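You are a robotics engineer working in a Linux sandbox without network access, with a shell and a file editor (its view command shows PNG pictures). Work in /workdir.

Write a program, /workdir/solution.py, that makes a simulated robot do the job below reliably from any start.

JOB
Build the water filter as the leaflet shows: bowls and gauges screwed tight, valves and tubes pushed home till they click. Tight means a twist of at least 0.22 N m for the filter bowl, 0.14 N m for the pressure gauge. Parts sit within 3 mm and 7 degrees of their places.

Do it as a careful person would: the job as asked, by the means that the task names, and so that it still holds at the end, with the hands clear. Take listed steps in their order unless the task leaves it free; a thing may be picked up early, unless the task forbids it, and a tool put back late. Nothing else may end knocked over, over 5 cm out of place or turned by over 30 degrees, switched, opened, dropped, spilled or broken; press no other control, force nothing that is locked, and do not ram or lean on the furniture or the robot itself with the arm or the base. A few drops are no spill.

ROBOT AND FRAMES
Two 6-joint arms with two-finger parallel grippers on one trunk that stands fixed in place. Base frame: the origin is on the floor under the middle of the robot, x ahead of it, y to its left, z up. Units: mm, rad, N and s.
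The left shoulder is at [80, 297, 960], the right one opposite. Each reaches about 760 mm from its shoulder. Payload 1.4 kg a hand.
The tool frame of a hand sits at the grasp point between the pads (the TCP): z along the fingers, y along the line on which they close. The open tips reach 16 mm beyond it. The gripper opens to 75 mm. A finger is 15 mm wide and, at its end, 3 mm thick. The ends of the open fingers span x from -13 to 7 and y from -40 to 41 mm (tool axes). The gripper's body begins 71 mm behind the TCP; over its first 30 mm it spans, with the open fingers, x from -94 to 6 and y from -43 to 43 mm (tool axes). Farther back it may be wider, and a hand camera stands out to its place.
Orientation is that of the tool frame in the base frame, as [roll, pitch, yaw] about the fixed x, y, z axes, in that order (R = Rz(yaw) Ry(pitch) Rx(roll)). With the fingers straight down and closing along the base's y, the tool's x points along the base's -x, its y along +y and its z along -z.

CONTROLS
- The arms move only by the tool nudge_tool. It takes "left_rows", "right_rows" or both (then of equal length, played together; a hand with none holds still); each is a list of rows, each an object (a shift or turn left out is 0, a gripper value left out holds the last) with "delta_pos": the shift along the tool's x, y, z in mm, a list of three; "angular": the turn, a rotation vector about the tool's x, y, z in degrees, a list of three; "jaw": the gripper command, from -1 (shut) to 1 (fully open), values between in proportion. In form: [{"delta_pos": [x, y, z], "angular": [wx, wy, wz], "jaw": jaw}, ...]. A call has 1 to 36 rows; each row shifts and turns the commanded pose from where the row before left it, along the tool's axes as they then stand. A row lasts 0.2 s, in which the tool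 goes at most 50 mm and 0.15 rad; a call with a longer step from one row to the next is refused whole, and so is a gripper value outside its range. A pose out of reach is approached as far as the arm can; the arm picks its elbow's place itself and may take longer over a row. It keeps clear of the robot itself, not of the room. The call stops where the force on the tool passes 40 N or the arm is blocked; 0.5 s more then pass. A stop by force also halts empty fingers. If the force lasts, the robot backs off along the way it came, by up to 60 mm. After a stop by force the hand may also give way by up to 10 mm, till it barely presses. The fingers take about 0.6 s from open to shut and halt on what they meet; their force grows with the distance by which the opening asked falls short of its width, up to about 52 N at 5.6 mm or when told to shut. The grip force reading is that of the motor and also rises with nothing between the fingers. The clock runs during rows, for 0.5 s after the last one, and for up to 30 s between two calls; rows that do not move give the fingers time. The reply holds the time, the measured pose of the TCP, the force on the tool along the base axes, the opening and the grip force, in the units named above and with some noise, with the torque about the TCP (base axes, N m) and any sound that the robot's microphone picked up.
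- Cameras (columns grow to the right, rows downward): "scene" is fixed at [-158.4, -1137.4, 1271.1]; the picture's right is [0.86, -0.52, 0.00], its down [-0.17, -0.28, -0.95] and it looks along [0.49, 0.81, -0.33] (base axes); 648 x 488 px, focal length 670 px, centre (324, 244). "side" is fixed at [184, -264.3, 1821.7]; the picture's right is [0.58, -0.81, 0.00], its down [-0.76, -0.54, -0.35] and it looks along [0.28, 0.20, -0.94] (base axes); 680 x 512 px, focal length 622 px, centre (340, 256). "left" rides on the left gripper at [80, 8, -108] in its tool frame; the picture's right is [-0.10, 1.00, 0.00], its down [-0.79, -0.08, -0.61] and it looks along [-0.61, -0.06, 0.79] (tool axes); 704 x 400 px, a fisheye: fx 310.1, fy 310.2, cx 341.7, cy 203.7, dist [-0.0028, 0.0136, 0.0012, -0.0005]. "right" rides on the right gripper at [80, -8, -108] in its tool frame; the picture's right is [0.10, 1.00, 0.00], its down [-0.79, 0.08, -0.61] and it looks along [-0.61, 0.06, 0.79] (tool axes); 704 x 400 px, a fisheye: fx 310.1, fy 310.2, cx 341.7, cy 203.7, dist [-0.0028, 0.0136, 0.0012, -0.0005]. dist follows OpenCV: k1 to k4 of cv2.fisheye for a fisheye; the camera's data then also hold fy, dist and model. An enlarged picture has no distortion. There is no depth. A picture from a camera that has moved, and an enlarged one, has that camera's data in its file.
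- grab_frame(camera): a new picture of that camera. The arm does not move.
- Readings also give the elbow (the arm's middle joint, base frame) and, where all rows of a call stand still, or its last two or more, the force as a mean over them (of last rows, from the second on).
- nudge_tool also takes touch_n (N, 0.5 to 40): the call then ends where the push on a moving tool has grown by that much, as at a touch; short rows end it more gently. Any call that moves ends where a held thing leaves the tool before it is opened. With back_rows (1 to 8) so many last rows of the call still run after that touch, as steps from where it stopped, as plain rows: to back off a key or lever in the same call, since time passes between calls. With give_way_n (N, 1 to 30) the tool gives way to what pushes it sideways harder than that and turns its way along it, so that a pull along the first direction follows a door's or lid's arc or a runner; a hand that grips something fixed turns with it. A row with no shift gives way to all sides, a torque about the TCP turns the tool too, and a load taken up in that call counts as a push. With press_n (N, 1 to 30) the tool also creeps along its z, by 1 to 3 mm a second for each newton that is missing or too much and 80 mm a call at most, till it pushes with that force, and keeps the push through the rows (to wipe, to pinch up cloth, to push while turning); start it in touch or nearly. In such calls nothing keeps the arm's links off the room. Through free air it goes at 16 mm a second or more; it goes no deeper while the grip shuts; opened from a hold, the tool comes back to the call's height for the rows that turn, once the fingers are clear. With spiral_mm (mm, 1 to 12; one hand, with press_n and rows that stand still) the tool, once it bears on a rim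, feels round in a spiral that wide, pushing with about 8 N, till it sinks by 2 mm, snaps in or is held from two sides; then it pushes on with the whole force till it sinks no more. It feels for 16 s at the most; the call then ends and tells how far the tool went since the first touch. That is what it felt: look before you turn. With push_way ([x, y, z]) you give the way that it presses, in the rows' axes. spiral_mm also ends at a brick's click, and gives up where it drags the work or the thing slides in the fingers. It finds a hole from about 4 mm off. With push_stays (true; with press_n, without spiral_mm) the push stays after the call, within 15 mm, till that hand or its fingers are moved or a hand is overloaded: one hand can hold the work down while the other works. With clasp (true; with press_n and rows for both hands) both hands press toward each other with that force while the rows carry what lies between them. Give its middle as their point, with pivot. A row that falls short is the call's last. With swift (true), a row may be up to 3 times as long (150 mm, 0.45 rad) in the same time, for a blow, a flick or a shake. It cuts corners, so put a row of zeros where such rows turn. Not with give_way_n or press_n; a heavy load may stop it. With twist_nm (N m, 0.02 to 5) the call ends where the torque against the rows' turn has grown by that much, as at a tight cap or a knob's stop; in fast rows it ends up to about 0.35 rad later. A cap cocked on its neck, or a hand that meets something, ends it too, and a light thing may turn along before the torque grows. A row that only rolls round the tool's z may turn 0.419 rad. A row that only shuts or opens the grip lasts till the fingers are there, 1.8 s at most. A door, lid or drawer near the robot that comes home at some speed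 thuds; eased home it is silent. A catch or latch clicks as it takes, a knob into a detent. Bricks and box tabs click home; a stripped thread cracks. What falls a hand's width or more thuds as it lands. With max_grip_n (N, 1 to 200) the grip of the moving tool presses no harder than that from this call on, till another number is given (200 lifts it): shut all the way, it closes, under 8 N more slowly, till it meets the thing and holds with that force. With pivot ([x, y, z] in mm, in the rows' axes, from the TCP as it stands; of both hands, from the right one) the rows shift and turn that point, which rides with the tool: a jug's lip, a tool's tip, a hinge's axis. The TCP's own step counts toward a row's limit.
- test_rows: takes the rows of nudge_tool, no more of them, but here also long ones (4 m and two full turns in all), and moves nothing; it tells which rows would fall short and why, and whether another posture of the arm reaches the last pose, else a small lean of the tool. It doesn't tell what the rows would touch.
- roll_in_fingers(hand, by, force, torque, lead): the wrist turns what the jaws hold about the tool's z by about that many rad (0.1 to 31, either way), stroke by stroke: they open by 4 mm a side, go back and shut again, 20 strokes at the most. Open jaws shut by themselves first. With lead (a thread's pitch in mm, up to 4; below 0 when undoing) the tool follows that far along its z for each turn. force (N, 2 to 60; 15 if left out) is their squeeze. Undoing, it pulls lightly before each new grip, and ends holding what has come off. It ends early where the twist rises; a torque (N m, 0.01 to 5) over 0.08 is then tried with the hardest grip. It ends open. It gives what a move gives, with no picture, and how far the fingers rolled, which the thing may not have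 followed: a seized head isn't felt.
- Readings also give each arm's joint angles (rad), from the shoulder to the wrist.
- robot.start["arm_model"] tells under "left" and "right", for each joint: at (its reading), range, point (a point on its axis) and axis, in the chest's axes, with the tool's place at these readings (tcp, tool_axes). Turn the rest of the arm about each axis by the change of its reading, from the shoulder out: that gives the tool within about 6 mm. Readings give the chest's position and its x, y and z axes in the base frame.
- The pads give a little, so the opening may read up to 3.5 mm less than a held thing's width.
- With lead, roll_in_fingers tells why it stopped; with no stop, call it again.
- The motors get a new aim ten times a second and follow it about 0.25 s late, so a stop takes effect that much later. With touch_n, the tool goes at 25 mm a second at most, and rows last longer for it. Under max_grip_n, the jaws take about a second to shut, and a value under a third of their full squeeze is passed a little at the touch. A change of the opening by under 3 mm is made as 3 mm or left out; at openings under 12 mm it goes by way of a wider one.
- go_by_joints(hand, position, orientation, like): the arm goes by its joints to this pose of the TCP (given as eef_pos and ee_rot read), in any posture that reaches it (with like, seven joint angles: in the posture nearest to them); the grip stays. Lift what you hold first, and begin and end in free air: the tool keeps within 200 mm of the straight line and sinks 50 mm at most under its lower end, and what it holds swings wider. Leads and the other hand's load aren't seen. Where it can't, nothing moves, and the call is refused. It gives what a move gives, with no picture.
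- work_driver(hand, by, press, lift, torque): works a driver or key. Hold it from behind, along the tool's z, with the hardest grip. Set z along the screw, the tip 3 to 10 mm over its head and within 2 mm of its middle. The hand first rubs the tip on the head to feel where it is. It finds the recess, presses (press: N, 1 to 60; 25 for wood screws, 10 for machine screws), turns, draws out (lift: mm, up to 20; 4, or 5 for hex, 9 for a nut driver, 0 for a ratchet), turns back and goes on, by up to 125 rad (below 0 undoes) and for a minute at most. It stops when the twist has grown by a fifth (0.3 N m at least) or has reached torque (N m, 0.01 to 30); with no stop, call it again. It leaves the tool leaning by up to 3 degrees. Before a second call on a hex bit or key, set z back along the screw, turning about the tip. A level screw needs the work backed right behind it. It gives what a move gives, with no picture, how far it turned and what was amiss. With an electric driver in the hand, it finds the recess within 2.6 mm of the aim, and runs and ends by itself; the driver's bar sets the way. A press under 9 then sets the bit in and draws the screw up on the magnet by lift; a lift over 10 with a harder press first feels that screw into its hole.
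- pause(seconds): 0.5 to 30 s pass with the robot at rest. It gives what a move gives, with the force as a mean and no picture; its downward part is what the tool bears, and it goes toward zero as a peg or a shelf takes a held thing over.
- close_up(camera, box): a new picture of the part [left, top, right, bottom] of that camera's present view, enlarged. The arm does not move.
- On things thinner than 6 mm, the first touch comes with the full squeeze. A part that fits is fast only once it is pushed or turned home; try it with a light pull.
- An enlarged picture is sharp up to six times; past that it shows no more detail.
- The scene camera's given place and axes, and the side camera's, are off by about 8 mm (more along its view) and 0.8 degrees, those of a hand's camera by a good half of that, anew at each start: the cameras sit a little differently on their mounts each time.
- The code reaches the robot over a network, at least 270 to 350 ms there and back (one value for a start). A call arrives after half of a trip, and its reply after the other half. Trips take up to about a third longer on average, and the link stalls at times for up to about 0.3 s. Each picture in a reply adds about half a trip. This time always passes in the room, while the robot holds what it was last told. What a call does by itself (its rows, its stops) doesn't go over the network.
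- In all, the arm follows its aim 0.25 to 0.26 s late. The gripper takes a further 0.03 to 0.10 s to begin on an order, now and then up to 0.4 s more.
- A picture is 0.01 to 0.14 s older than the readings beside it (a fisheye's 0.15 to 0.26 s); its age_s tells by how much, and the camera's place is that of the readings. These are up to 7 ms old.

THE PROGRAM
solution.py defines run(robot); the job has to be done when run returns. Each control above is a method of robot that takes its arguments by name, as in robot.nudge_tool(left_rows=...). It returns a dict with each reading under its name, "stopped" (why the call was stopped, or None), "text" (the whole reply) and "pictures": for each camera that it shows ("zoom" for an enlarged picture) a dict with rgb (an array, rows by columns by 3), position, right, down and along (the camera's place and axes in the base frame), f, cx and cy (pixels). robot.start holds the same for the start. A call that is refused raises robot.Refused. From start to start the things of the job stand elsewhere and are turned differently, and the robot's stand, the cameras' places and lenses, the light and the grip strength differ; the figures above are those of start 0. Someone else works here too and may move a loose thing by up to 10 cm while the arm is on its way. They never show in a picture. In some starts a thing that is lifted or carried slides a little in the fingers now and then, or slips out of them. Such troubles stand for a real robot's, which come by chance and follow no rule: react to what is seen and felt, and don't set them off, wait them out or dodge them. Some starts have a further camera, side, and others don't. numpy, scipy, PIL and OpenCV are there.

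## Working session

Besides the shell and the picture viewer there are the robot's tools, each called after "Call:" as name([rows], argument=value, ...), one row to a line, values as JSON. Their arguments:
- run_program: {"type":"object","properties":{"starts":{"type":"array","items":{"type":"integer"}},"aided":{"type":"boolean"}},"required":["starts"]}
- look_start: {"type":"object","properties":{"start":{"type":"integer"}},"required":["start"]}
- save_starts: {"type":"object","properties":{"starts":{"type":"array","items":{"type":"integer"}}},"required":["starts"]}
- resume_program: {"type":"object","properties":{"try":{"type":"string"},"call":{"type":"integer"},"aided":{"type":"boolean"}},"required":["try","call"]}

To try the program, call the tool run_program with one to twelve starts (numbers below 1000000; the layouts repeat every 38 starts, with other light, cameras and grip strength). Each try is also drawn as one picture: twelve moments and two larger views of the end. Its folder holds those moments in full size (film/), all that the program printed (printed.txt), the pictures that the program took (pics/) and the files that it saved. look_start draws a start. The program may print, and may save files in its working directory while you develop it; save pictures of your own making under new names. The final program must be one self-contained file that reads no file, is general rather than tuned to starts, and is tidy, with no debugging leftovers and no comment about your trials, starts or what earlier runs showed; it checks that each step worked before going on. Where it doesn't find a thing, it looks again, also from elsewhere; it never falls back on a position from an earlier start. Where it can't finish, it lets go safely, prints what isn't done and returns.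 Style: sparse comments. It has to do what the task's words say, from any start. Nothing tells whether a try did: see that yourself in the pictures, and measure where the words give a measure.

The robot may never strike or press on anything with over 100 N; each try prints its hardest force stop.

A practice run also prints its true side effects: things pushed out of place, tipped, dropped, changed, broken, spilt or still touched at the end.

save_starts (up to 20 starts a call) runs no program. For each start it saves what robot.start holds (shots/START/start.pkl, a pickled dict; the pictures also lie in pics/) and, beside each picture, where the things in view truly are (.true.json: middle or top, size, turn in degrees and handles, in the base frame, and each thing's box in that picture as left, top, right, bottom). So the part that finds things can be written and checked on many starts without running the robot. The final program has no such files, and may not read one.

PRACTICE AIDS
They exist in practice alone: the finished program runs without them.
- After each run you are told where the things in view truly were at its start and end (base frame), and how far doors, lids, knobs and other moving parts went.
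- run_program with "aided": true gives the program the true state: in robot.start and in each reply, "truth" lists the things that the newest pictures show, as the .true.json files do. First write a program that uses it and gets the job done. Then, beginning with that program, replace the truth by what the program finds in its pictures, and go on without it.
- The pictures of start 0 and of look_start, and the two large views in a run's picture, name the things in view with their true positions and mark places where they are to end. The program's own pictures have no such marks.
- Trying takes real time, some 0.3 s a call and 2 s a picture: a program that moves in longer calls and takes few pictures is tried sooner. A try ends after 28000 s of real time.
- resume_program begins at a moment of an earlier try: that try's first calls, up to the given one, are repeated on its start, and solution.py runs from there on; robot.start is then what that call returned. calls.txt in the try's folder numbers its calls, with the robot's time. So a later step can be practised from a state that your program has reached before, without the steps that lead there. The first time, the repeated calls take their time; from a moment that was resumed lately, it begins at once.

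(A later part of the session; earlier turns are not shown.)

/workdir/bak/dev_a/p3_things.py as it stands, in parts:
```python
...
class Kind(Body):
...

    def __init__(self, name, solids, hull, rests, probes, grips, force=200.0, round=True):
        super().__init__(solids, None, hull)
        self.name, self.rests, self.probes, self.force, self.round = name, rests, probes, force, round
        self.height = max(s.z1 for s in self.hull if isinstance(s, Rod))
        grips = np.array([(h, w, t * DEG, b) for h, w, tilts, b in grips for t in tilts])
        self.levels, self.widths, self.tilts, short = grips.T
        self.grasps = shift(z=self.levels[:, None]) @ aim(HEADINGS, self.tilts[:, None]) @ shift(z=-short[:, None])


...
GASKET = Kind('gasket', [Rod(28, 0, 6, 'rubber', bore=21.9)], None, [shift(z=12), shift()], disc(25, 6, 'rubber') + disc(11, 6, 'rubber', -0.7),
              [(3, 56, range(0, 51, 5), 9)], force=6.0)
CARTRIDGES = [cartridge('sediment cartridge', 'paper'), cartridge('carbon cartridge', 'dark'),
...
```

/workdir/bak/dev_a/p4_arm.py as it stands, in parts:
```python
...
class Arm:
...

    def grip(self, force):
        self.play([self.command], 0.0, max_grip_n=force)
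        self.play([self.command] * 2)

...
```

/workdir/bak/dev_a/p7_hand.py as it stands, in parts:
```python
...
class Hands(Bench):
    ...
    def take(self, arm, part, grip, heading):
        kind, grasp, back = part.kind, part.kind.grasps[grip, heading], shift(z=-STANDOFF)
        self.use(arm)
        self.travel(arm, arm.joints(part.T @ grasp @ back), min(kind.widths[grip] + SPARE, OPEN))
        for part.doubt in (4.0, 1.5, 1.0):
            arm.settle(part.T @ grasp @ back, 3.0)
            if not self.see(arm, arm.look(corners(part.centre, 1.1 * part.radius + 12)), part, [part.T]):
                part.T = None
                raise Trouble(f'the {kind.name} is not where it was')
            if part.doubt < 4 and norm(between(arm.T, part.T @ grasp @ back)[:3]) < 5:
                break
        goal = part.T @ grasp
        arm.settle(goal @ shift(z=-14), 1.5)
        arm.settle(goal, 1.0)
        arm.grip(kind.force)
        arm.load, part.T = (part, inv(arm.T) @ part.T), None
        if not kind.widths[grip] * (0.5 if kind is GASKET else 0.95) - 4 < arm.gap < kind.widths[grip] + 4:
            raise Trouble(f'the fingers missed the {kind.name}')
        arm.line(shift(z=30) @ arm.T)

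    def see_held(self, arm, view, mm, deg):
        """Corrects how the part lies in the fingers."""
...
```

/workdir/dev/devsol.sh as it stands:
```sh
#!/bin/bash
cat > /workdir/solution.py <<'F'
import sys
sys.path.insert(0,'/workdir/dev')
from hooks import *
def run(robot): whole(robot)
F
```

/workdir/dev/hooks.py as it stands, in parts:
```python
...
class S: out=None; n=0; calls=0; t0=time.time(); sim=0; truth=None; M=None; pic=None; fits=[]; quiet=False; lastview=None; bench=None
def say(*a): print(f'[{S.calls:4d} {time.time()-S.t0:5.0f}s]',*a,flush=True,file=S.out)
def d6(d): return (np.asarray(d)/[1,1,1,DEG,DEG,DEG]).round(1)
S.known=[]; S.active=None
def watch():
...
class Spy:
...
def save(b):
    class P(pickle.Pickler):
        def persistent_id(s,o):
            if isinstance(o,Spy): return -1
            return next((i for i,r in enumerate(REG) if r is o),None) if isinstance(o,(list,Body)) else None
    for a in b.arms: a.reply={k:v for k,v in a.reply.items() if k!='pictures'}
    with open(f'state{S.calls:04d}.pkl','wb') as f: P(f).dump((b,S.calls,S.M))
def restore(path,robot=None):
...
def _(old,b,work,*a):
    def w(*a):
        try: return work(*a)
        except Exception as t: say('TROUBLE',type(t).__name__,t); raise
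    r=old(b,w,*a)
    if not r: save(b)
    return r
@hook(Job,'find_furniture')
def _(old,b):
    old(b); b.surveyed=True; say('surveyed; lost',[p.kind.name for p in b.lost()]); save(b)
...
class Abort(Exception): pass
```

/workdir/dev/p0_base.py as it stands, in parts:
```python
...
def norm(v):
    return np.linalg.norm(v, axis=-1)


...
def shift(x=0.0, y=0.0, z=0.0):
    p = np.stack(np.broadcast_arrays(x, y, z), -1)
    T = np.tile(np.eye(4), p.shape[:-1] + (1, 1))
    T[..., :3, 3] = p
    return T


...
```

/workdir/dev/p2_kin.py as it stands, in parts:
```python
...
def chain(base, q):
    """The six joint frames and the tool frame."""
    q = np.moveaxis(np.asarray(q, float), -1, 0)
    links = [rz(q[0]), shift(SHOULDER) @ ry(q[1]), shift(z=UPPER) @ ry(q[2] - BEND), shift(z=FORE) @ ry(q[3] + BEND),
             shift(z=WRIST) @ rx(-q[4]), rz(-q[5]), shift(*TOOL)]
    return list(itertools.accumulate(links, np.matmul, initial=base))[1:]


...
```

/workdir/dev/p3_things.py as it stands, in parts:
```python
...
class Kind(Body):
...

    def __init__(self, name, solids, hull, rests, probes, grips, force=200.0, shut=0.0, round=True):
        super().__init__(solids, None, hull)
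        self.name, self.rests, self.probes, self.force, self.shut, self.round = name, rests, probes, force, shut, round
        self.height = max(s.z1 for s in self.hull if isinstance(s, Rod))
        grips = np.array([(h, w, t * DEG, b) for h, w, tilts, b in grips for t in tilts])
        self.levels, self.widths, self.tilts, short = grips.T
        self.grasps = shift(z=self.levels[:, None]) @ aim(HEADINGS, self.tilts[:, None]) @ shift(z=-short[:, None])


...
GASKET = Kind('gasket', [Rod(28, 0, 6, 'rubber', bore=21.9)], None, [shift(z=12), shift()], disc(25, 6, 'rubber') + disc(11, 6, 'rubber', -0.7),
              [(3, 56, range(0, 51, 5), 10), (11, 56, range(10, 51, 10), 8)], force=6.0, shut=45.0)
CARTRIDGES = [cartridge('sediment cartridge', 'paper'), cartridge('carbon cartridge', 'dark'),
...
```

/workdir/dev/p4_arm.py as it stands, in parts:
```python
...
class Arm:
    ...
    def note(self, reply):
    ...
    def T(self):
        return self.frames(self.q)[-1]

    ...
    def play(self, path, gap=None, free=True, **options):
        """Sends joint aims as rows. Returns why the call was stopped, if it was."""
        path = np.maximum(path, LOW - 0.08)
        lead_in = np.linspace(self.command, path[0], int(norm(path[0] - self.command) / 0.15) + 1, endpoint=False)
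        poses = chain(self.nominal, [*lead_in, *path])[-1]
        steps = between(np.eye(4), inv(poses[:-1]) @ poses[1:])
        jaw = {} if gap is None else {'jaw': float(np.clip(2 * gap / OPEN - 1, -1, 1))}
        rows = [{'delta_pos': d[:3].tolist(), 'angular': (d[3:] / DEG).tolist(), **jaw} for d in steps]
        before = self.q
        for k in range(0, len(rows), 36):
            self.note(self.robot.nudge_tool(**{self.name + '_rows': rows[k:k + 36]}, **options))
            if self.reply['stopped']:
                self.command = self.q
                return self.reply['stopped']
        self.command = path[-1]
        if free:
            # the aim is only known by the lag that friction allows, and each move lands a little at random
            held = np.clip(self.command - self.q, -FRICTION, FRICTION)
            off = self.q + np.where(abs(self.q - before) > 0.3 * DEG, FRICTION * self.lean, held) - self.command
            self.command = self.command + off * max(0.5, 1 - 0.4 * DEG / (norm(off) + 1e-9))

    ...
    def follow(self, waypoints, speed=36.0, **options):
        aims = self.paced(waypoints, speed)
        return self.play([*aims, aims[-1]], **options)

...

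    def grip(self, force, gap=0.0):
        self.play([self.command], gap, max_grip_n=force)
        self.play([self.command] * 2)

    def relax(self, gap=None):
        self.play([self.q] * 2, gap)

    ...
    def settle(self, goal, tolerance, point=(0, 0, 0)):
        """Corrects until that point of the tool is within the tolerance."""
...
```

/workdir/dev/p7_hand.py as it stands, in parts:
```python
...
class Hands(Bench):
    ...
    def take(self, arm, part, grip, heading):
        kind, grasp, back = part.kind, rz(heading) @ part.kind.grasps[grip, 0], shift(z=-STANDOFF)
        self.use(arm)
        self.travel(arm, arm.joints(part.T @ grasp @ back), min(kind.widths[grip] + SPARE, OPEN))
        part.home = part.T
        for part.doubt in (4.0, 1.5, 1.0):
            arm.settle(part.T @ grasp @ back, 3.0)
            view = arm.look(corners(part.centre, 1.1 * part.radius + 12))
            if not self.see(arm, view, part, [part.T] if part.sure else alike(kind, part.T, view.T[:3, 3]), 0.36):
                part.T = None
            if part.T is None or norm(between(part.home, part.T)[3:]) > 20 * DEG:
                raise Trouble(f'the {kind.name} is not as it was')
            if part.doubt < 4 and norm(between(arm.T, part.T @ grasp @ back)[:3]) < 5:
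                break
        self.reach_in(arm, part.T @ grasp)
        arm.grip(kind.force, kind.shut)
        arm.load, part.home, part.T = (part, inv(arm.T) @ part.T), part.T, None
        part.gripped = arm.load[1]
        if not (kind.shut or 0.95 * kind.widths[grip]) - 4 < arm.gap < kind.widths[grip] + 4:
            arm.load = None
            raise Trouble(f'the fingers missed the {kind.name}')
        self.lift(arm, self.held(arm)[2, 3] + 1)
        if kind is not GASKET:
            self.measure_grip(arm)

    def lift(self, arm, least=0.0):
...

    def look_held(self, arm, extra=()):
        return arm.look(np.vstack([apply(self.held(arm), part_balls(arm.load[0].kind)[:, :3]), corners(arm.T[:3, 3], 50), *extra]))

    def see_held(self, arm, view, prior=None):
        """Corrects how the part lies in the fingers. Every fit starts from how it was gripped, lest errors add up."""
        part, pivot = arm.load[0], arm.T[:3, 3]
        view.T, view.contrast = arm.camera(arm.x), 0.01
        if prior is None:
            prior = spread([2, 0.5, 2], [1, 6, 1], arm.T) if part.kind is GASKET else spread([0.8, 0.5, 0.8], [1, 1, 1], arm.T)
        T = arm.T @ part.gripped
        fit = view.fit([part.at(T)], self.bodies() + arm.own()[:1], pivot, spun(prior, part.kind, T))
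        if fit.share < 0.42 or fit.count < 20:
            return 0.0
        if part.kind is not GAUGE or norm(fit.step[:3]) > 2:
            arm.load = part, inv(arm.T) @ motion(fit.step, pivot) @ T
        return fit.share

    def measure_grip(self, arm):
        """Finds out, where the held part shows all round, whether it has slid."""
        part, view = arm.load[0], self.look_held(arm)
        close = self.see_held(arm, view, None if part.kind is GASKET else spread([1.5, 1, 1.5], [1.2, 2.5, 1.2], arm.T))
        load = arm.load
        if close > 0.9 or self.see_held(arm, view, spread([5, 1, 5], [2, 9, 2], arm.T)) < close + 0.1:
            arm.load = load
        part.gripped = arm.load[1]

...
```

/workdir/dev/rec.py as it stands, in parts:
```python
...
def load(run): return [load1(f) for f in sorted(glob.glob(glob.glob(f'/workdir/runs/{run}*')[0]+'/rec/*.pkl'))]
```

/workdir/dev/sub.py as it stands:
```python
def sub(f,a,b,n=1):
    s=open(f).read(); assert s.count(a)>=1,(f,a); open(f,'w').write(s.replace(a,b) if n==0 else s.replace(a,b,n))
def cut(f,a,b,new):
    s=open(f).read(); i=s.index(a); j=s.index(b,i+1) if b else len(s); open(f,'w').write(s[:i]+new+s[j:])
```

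```bash
cd /workdir; awk '$1>=97 && $1<=136' runs/047_start39/trace.txt | sed 's/  */ /g; s/\[ /[/g; s/M \[[^]]*\]//' | cut -c1-260; sed -n 100,106p runs/047_start39/calls.txt | cut -c1-400
```

```text
98 l follow<line<settle 10 at [-19.5 88.1 77.1] moved [-23.1 6.8 -8.4 1.6 11.2 0.1] short [13.9 -4.4 17.4 -1.3 -3.6 -0.7] F [8.5 -2.1 -1.1]  gap 44.9 grip 0.0 room 16.1 q [-0.26 1.24 0.51 1.28 -0.02 -0.03]
99 l relax<ease<settle 2 at [-19.6 88.4 75.3] moved [-0.1 0.3 -1.8 0. -0.2 0. ] short [-0.2 0.1 0.9 -0. 0.3 -0. ] F [8.7 -2.2 -1.2]  gap 44.9 grip 0.0 room 15.1 q [-0.26 1.22 0.54 1.26 -0.01 -0.03]
100 l relax<withdraw<attempt 2 at [-16.3 87.4 79.4] moved [3.4 -0.9 4.1 -0.2 -0.7 -0.1] short [-3.1 0.7 -3.2 0.2 0.6 0.1] F [-8.6 1.4 -0.4]  gap 44.9 grip 0.0 room 16.5 q [-0.26 1.23 0.51 1.27 -0.01 -0.03]
101 l follow<line<lift 8 at [-41.4 95. 56.3] moved [-25.2 7.6 -23.1 1.8 7.4 0.1] short [21.1 -6.6 52.1 -1.7 -7. -0.2] F [-8.9 2.8 -0.8]  gap 44.9 grip 0.0 room 9.3 q [-0.26 1.3 0.5 1.35 -0.02 -0.03]
102 l relax<let_go<lift 2 at [-37.5 95.4 56.1] moved [4. 0.4 -0.2 -0.1 -1. 0.1] short [-4.5 -0.5 -0.6 0.1 1.2 -0.2] F [-8.2 1.7 0.6]  gap 44.9 grip 0.1 room 9.2 q [-0.26 1.29 0.5 1.33 -0.01 -0.03]
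103 l relax<let_go<lift 2 at [-40. 96. 53.8] moved [-2.5 0.6 -2.4 0.2 0.7 0. ] short [2.9 -0.6 3.1 -0.2 -0.8 -0.1] F [-4.1 1. -0.8]  gap 69.0 grip 0.0 room 6.3 q [-0.26 1.3 0.51 1.34 -0.01 -0.03]
104 l follow<line<let_go 10 at [-34.6 97.8 47.8] moved [5.4 1.8 -5.9 0.7 -1. 0. ] short [-10.8 3.5 53.6 -0.7 1.5 0. ] F [0.6 -0.9 0.2]  gap 69.0 grip 0.0 room 1.0 q [-0.26 1.32 0.48 1.32 0. -0.03]
105 l relax<back_off<withdraw 2 at [-43. 99.5 28.5] moved [-8.4 1.7 -19.3 1.2 3.4 1.3] short [8.6 -2.2 19.2 -1.2 -3.5 -1.4] F [-2.3 -0.5 -4.1]  gap 69.0 grip 0.1 room -13.0 q [-0.26 1.48 0.24 1.47 0.01 -0.01]
106 l follow<back_off<withdraw 7 at [-84.8 101.9 30.5] moved [-41.8 2.4 2. 2.6 9.5 -0.8] short [33.1 -11.9 34.9 -2.6 -9.1 1.5] F [-9.4 2.2 1.9]  gap 69.0 grip 0.0 room -3.5 q [-0.28 1.4 0.47 1.5 0. -0. ]
107 l follow<back_off<withdraw 8 at [-71. 103.6 9.7] moved [13.8 1.6 -20.9 0.4 -2.3 -9.3] short [-26.3 2.6 61.6 -0.3 2.8 9.3] F [-21.2 2.8 3.2]  gap 69.4 grip 3.8 room -13.7 q [-0.3 1.52 0.29 1.51 0.06 -0.14]
108 l follow<back_off<withdraw 10 at [-63.7 100.1 14.2] moved [7.3 -3.5 4.5 -0.9 -1.9 0.2] short [-23.2 -4.2 30.6 0.7 1.4 0.3] F [0.7 0.5 15.5]  gap 68.7 grip 0.0 room -13.0 q [-0.3 1.53 0.24 1.52 0.05 -0.13]
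109 r relax<back_off<withdraw 2 at [-328.3 -550.7 373.6] moved [-0.3 0.3 1.6 -0.1 -0.2 -0.1] short [0.2 -0.3 -1.6 0.2 0.1 0. ] F [0.2 0.9 0.2]  gap 75.1 grip 0.1 room 25.0 q [-0.74 -0.3 1.59 1.36 -0.01 -0.01]
110 l follow<travel<face 11 at [-19.6 84.2 54.6] moved [44.1 -15.9 40.4 -6.1 -11.5 0.6] short [-114.7 -83.2 73.3 -0.4 8.4 35. ] F [-2.4 1.6 15.2]  gap 68.3 grip 0.0 room 8.1 q [-0.29 1.4 0.26 1.39 0.01 -0.14]
111 l relax<back_off<withdraw 2 at [6.9 76.5 89.1] moved [26.5 -7.7 34.6 -2.4 -8. -0.1] short [-26.7 9.4 -34.4 2.4 8.2 0.3] F [-1.3 1.2 34.9]  gap 68.7 grip 0.0 room 25.0 q [-0.29 1.29 0.34 1.27 0.01 -0.14]
112 r relax<back_off<withdraw 2 at [-328.3 -550.7 373.7] moved [-0. -0. 0.1 0. -0. -0.1] short [0.2 0.2 -0.1 -0. 0. 0.1] F [0.4 1.5 0.4]  gap 75.1 grip 0.2 room 25.0 q [-0.74 -0.3 1.59 1.36 -0.01 -0.01]
113 l follow<travel<face 16 at [-171.5 -107.8 105. ] moved [-178.4 -184.3 15.8 6.5 5.4 -57.6] short [14.8 -7.7 24.8 -1.8 -6.7 -1.1] F [2.9 -3.6 -1.8]  gap 69.0 grip 0.0 room 25.0 q [-0.85 0.95 0.94 1.15 0.01 -0.59]
116 l follow<travel<take 10 at [-151.3 -61.9 65. ] moved [20.1 48. -40.7 -23.6 -0.6 -10.4] short [1.9 -4.2 2.7 -0.9 -1. -0.4] F [5.5 -4.2 -1.9]  gap 69.0 grip 0.1 room 25.0 q [-0.63 0.66 1.65 0.51 -0.35 -0.94]
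117 l creep<hover<settle 2 at [-150.4 -62.9 66.2] moved [0.9 -1. 1.2 -0.4 -0.3 -0.1] short [2.3 -2.8 2. -0.6 -0.7 -0.4] F [0.8 0.2 -3. ]  gap 69.0 grip 0.1 room 25.0 q [-0.63 0.65 1.65 0.5 -0.35 -0.94]
121 l follow<line<settle 7 at [-148. -77.1 39. ] moved [0.9 -13.1 -27.8 -0.6 -0.1 0.6] short [2.3 -0.8 -2.2 0.2 -0.4 0.5] F [-4.9 4.3 1.6]  gap 69.0 grip 0.1 room 16.2 q [-0.66 0.73 1.64 0.41 -0.35 -0.9 ]
122 l follow<line<settle 5 at [-148.8 -84.3 25.3] moved [-0.8 -7.1 -13.7 0. 0. -0. ] short [2.3 -0.5 -1.2 0.2 -0.4 0.4] F [-5.1 4.3 2. ]  gap 69.0 grip 0.1 room 13.1 q [-0.68 0.77 1.63 0.38 -0.34 -0.88]
123 l grip<take<place 1 at [-148. -85. 24.8] moved [0.8 -0.8 -0.5 -0.1 -0.1 0. ] short [0.9 -0.6 -0.2 0.2 -0.3 0.4] F [-3.2 1.9 2. ]  gap 44.5 grip 1.2 room 2.5 q [-0.67 0.77 1.63 0.37 -0.34 -0.88]
124 l grip<take<place 2 at [-147.9 -85.1 24.8] moved [0.1 -0.1 -0. -0. -0. 0. ] short [1.1 -0.1 -0.3 0.2 -0.3 0.4] F [-1.7 1.8 2. ]  gap 44.2 grip 0.0 room 2.5 q [-0.67 0.77 1.63 0.37 -0.34 -0.88]
125 l follow<line<lift 6 at [-149.7 -83.8 51.6] moved [-1.8 1.4 26.7 0.4 0.4 0. ] short [0.7 -0.7 3.6 -0.1 -0.1 -0.1] F [0.7 -1.5 -3.5]  gap 44.5 grip 1.3 room 22.0 q [-0.67 0.72 1.6 0.46 -0.34 -0.88]
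126 l follow<travel<bring 18 at [5.5 -79.8 90.3] moved [155.2 3.9 38.8 0.1 -0.4 59.8] short [-2.9 -0.2 -3.6 -0. 0.8 0.3] F [-9.7 6. -0.4]  gap 44.5 grip 0.8 room 18.1 q [-0.54 1.16 0.63 0.83 0.01 -0.02]
129 l follow<line<settle 6 at [5.1 -79.1 67.9] moved [-1.2 1.3 -21.9 0.1 -0.1 -0.1] short [3. 1.2 1.2 0.4 -0.8 0.1] F [-8.7 4.4 -0.5]  gap 54.7 grip 9.7 room 5.7 q [-0.54 1.16 0.71 0.74 0.02 -0.02]
133 l follow<line<settle 15 at [12. -82.7 49.2] moved [6.7 -4.3 -14.2 0.5 1. -0.1] short [-58. 33.3 18.2 7.4 13.5 -0.1] F [-1.7 1.9 0.8]  gap 55.8 grip 4.1 room 1.6 q [-0.54 1.33 0.44 0.87 0.01 -0.02]
134 l relax<ease<settle 2 at [9.8 -81.8 45.9] moved [-2.1 0.9 -3.3 0.2 0.4 -0. ] short [0.8 -1.4 1.6 -0. -0.2 -0.1] F [6.8 -3.1 5. ]  gap 55.8 grip 4.9 room -1.7 q [-0.54 1.32 0.47 0.86 0.01 -0.02]
135 l relax<withdraw<attempt 2 at [8.2 -80.7 45.1] moved [-1.6 1.1 -0.8 0.1 0.1 0.1] short [2.1 -0.4 0.8 -0.1 -0.1 -0.1] F [-8. 4.9 3.7]  gap 55.8 grip 4.2 room -2.5 q [-0.54 1.3 0.51 0.84 0.01 -0.02]
136 l follow<line<lift 8 at [5.2 -79.5 38.2] moved [-3. 1.1 -6.9 0.5 1.2 -0.1] short [1.9 -0.2 37.5 -0.3 -1. 0.1] F [-0.9 1.8 25.3]  gap 55.8 grip 4.3 room -9.4 q [-0.54 1.34 0.46 0.88 0.01 -0.02]
100 166.6 s nudge_tool
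101 169.0 s nudge_tool
102 170.3 s nudge_tool
103 171.6 s nudge_tool
104 174.0 s nudge_tool
105 177.0 s nudge_tool
106 179.5 s nudge_tool
```

```bash
cd /workdir; pkill -f mem.log; python3 - <<'E'
import sys; sys.path.insert(0,'dev')
from sub import *
sub('dev/p3_things.py',"force=200.0, shut=0.0, round=True","force=200.0, round=True")
sub('dev/p3_things.py',"self.name, self.rests, self.probes, self.force, self.shut, self.round = name, rests, probes, force, shut, round","self.name, self.rests, self.probes, self.force, self.round = name, rests, probes, force, round")
sub('dev/p3_things.py',"force=6.0, shut=45.0)","force=6.0)")
sub('dev/p7_hand.py',"        arm.grip(kind.force, kind.shut)\n","""        arm.grip(kind.force)
        if kind is GASKET and arm.gap > 41:
            # a ring squashes in the grip, so the fingertips have met its rack
            arm.relax(kind.widths[grip] + SPARE)
            arm.settle(shift(z=3) @ part.T @ grasp, 1.2)
            arm.grip(kind.force)
""")
sub('dev/p7_hand.py',"(kind.shut or 0.95 * kind.widths[grip]) - 4 <","kind.widths[grip] * (0.5 if kind is GASKET else 0.95) - 4 <")
sub('dev/p7_hand.py',"        if kind is not GASKET:\n            self.measure_grip(arm)\n","        self.measure_grip(arm)\n")
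sub('dev/p7_hand.py',"        if fit.share < 0.42 or fit.count < 20:\n","        if fit.share < 0.4 + 0.015 * norm(fit.step[:3]) or fit.count < 20 or self.squashed(arm):\n")
sub('dev/p7_hand.py',"""        part, view = arm.load[0], self.look_held(arm)
        close""","""        if self.squashed(arm):
            return
        part, view = arm.load[0], self.look_held(arm)
        close""")
sub('dev/p7_hand.py',"    def look_held(self","    def squashed(self, arm):\n        return arm.load[0].kind is GASKET and arm.gap < 51\n\n    def look_held(self")
sub('dev/p4_arm.py',"def grip(self, force, gap=0.0):\n        self.play([self.command], gap, max_grip_n=force)","def grip(self, force):\n        self.play([self.command], 0.0, max_grip_n=force)")
E
python3 - <<'E'
import pickle,glob
s=pickle.load(open(sorted(glob.glob('/workdir/shots/*/start.pkl'))[0],'rb'))
for j in s['arm_model']['left']['joints'] if 'joints' in s['arm_model']['left'] else [s['arm_model']['left']]: print(j)
E
cat > solution.py <<'F'
import sys
sys.path.insert(0,'/workdir/dev')
from hooks import *
def run(robot):
    r=Spy(robot); b=Job(r); a=b.arms[0]
    def show(t): print(t,'true',a.reply['left_joint angles'],'q',a.q.round(2),'at',a.T[:3,3].round(),a.reply['stopped'])
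    def rows(d,n):
        v=a.T[:3,:3].T@np.array(d,float)/n
        a.note(r.nudge_tool(left_rows=[{'delta_pos':v.tolist()}]*n+[{}]*2)); a.command=a.q
    a.follow([np.array([0.6,0.7,0.7,1.3,0,0])]); show('out')
    out=np.array([np.cos(0.6),np.sin(0.6),0])*np.sin(0.93)+Z*np.cos(0.93)
    for k in range(8): rows(3*out,1); show('more')
    rows(-20*out,3); show('back')
    rows(-20*out,3); show('back')
    q=np.array([0.6,0.45,1.1,1.1,0,0]); T=chain(a.nominal,q)[-1]
    x=r.go_by_joints(hand='left',position=T[:3,3].tolist(),orientation=Rotation.from_matrix(T[:3,:3]).as_euler('xyz').tolist(),like=[0.6,0.45,0,1.1,1.1,1.57,0]); a.note(x); show('gbj'); print(x['text'][:300])
F
```

```text
{'at': [0.17191, 0.08203, 0.0, 1.72788, 1.32697, 1.57603, 0.16127], 'range': [[-2.58309, 3.01942], [-1.53589, 2.05949], [0.0, 0.0], [0.03491, 3.05433], [-1.53589, 1.53589], [0.03491, 3.10669], [-2.05949, 2.05949]], 'point': [[60.0, 300.0, -40.9], [79.7, 296.6, 0.0], [79.7, 296.6, 0.0], [101.0, 292.8, 263.1], [349.6, 249.7, 263.4], [388.8, 242.9, 189.6], [350.1, 249.8, 154.1]], 'axis': [[0.0, 0.0, -1.0], [0.1711, 0.9852, 0.0], [0.0, 0.0, 0.0], [0.1711, 0.9852, 0.0], [0.1711, 0.9852, 0.0], [0.9852, -0.1711, 0.0048], [-0.0056, -0.0043, 1.0]], 'slides': [False, False, False, False, False, False, False], 'tcp': [306.8, 250.8, 22.8], 'tool_axes': [[-0.9999, 0.0107, -0.0055], [0.0107, 0.9999, 0.0044], [0.0056, 0.0043, -1.0]]}
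```

Call:
run_program(starts=[39], aided=true)

```text
start 39: the program ran to its end; ended at 19 s after 12 calls; force stops 0; side effects: none; picture: runs/048_start39/film.png
truly, at the start (base frame, mm): bowl gasket middle [415.0, 173.0, 755.0], turned -90.0 degrees; sediment cartridge middle [430.0, 405.0, 782.0], turned 173.0 degrees; bowl gasket middle [415.0, 85.0, 755.0], turned -90.0 degrees; carbon cartridge middle [368.0, 260.0, 782.0], turned -136.0 degrees; bowl gasket middle [415.0, -3.0, 755.0], turned -90.0 degrees; polishing cartridge middle [519.0, 492.0, 782.0], turned -70.0 degrees; filter bowl middle [368.0, -351.0, 767.0], turned 0.0 degrees; filter bowl middle [441.0, -165.0, 767.0], turned -39.0 degrees; filter bowl middle [691.0, -197.0, 767.0], turned 144.0 degrees; pressure gauge middle [446.0, 270.0, 757.0], turned 8.0 degrees; inlet valve middle [371.0, 490.0, 751.0], turned -59.0 degrees; inlet tube middle [492.0, -280.0, 781.0], turned -90.0 degrees; pressure gauge middle [567.0, 399.0, 757.0], turned 127.0 degrees; outlet valve middle [489.0, -42.0, 751.0], turned -2.0 degrees; outlet tube middle [548.0, -280.0, 781.0], turned -90.0 degrees
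truly, at the end (base frame, mm): bowl gasket middle [415.0, 173.0, 755.0], turned -90.0 degrees; sediment cartridge middle [430.0, 405.0, 782.0], turned 173.0 degrees; bowl gasket middle [415.0, 85.0, 755.0], turned -90.0 degrees; carbon cartridge middle [368.0, 260.0, 782.0], turned -136.0 degrees; bowl gasket middle [415.0, -3.0, 755.0], turned -90.0 degrees; polishing cartridge middle [519.0, 492.0, 782.0], turned -70.0 degrees; filter bowl middle [368.0, -351.0, 767.0], turned 0.0 degrees; filter bowl middle [441.0, -165.0, 767.0], turned -39.0 degrees; filter bowl middle [691.0, -197.0, 767.0], turned 144.0 degrees; pressure gauge middle [446.0, 270.0, 757.0], turned 8.0 degrees; inlet valve middle [371.0, 490.0, 751.0], turned -59.0 degrees; inlet tube middle [492.0, -280.0, 781.0], turned -90.0 degrees; pressure gauge middle [567.0, 399.0, 757.0], turned 127.0 degrees; outlet valve middle [489.0, -42.0, 751.0], turned -2.0 degrees; outlet tube middle [548.0, -280.0, 781.0], turned -90.0 degrees
out true [-0.599, 0.702, 0.0, 0.693, 1.285, 1.567, 0.002] q [ 0.6   0.7   0.69  1.28 -0.    0.  ] at [-78. 575. 288.] None
more true [-0.599, 0.73, 0.0, 0.637, 1.314, 1.567, 0.003] q [ 0.6   0.73  0.63  1.32 -0.    0.  ] at [-75. 576. 291.] None
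more true [-0.599, 0.756, 0.0, 0.583, 1.34, 1.567, 0.003] q [ 0.6   0.76  0.59  1.34 -0.    0.  ] at [-73. 577. 292.] None
more true [-0.599, 0.789, 0.0, 0.515, 1.375, 1.567, 0.003] q [ 0.6   0.79  0.52  1.37 -0.    0.  ] at [-72. 578. 294.] None
more true [-0.599, 0.836, 0.0, 0.415, 1.374, 1.567, 0.003] q [ 0.6   0.83  0.42  1.37 -0.    0.  ] at [-60. 587. 300.] None
more true [-0.6, 0.881, 0.0, 0.337, 1.36, 1.567, 0.003] q [ 0.6   0.88  0.33  1.36 -0.    0.  ] at [-48. 595. 302.] None
more true [-0.6, 0.881, 0.0, 0.337, 1.36, 1.567, 0.003] q [ 0.6   0.88  0.34  1.36 -0.01  0.  ] at [-48. 595. 302.] None
more true [-0.6, 0.881, 0.0, 0.337, 1.36, 1.567, 0.003] q [ 0.6   0.88  0.34  1.36 -0.    0.  ] at [-48. 595. 302.] None
more true [-0.6, 0.881, 0.0, 0.337, 1.36, 1.567, 0.003] q [ 0.6   0.88  0.34  1.36 -0.    0.  ] at [-48. 595. 301.] None
back true [-0.602, 0.658, 0.0, 0.785, 1.257, 1.566, 0.003] q [ 0.6   0.66  0.78  1.26 -0.    0.  ] at [-85. 570. 283.] None
back true [-0.6, 0.55, 0.0, 1.014, 1.138, 1.566, 0.003] q [ 0.6   0.55  1.01  1.14 -0.    0.  ] at [-97. 562. 270.] None
gbj true [-0.6, 0.456, 0.0, 1.096, 1.114, 1.566, 0.002] q [ 0.6   0.45  1.1   1.11 -0.    0.  ] at [-108.  554.  287.] None
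time: 19.1
left_eef_pos: [432.9, 554.0, 1027.9]
left_ee_rot: [-3.136, 0.477, -2.54]
left_contact_force: [5.3, 3.7, 3.5]
left_torque: [-0.04, 0.03, -0.01]
left_finger_gap: 75.1
left_grasp_force: 0.0
left_joint angles: [-0.6, 0.456, 0.0, 1.096, 1.114, 1.566, 0.002]
left_elbow: [173.2, 377.0, 1196.9]
r
```

```bash
cd /workdir/dev; OMP_NUM_THREADS=1 python3 - <<'E'
from hooks import *
for n in (94,99,109,110,112,134,142):
    b=restore(f'/workdir/runs/047_start39/state{n:04d}.pkl'); a=b.arms[0]
    print(n,a.reply['left_joint angles'],a.q.round(2),a.command.round(2))
E
awk '$1>=93 && $1<=98' ../runs/047_start39/trace.txt | sed 's/  */ /g; s/\[ /[/g; s/M \[[^]]*\]//' | cut -c1-260; cat dv.py
```

```text
94 [0.279, 1.023, 0.0, 0.881, 0.915, 1.581, -0.028] [-0.28  1.02  0.88  0.92  0.01 -0.03] [-0.28  1.02  0.88  0.92  0.02 -0.02]
99 [0.262, 1.227, 0.0, 0.534, 1.26, 1.557, -0.03] [-0.26  1.22  0.54  1.26 -0.01 -0.03] [-0.26  1.22  0.54  1.25 -0.02 -0.03]
109 [0.304, 1.513, 0.0, 0.265, 1.508, 1.623, -0.134] [-0.3   1.53  0.24  1.52  0.05 -0.13] [-0.3   1.53  0.24  1.52  0.05 -0.13]
110 [0.288, 1.412, 0.0, 0.248, 1.396, 1.58, -0.136] [-0.29  1.4   0.26  1.39  0.01 -0.14] [-0.29  1.4   0.26  1.39  0.01 -0.14]
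112 [0.29, 1.306, 0.0, 0.312, 1.292, 1.58, -0.138] [-0.29  1.29  0.34  1.27  0.01 -0.14] [-0.29  1.29  0.34  1.27  0.01 -0.14]
134 [0.543, 1.326, 0.0, 0.461, 0.86, 1.583, -0.019] [-0.54  1.32  0.47  0.86  0.01 -0.02] [-0.54  1.32  0.47  0.85  0.01 -0.02]
142 [0.565, 1.101, 0.0, 0.679, 0.988, 1.58, 0.003] [-0.57  1.1   0.68  0.98  0.01  0.  ] [-0.57  1.1   0.68  1.    0.02  0.01]
93 l follow<line<lift 6 at [-150. 89.9 51.4] moved [-1.5 0.3 27.4 0.2 0.6 -0. ] short [0.4 0. 3.2 -0.1 -0.3 -0. ] F [0.8 0.5 -4. ]  gap 44.9 grip 1.7 room 21.8 q [-0.36 0.55 1.88 0.63 -0.26 -1.51]
94 l follow<travel<bring 19 at [3.2 77.2 86.9] moved [153.2 -12.7 35.5 1.5 -0.1 89.4] short [-0.8 2.2 -0.8 0.3 -0. 0.8] F [2.2 0. 1.7]  gap 44.5 grip 0.5 room 14.8 q [-0.28 1.02 0.88 0.92 0.01 -0.03]
95 l creep<hover<settle 2 at [2.7 81.4 85.5] moved [-0.5 4.2 -1.4 0.1 0.3 0.6] short [0.9 0.2 0.6 0.3 -0.1 0.5] F [4.4 -1.8 -0.1]  gap 44.5 grip 1.4 room 17.8 q [-0.27 1.02 0.89 0.92 0.01 -0.03]
98 l follow<line<settle 10 at [-19.5 88.1 77.1] moved [-23.1 6.8 -8.4 1.6 11.2 0.1] short [13.9 -4.4 17.4 -1.3 -3.6 -0.7] F [8.5 -2.1 -1.1]  gap 44.9 grip 0.0 room 16.1 q [-0.26 1.24 0.51 1.28 -0.02 -0.03]
import glob, os, pickle, sys, time
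_here=os.path.dirname(os.path.abspath(__file__))
for _f in sorted(glob.glob(_here+'/p[0-9]*.py')):
    exec(compile(open(_f).read(),_f,'exec'))
sys.path.insert(0,_here+'/..')
from mont import montage
np.set_printoptions(suppress=True,precision=2,linewidth=170)
def camT(p):
    T=np.eye(4); T[:3,:3]=Rotation.from_matrix(np.array([p['right'],p['down'],p['along']]).T).as_matrix(); T[:3,3]=p['position']; return T
def draw(view,bodies,others=(),im=None,label=None):
    im=np.clip(view.rgb[:,:,::-1],0,255).astype(np.uint8).copy() if im is None else im
    P,s,a,b=view.edges(bodies,others)
    if len(P):
        off,like,n=view.offsets(P,s,a,b,3)
        for uv,o,l in zip(view.pixel(P),off,like):
            cv2.circle(im,tuple(int(x) for x in np.round(uv*16)),20,(0,255,0) if abs(o)<1.5 and l>0.35 else (255,0,255),-1,cv2.LINE_AA,4)
    if label is not None: cv2.putText(im,str(label),(5,25),0,0.8,(0,255,255),2)
    return im
```

```bash
cd /workdir; python3 - <<'E'
import sys; sys.path.insert(0,'dev')
from sub import *
sub('dev/p4_arm.py',"        path = np.maximum(path, LOW - 0.08)\n","""        # aims out of reach are drawn in toward the shoulder
        path = path + np.outer(np.maximum(LOW[2] - 0.06 - np.array(path)[:, 2], 0), [0, -0.49, 1, -0.51, 0, 0])
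""")
sub('dev/hooks.py',"""    if not r: save(b)
    return r""","""    if not r:
        save(b); S.troubles.append(sum(bool(s.part) for st in b.steps for s in st))
        if len(S.troubles)>=S.cap or S.troubles.count(S.troubles[-1])>=S.same: say('ABORT'); raise Abort()
    return r""")
sub('dev/hooks.py',"S.known=[]; S.active=None","S.known=[]; S.active=None; S.troubles=[]; S.cap=12; S.same=5")
E
dev/devsol.sh
```

```text
(no output)
```

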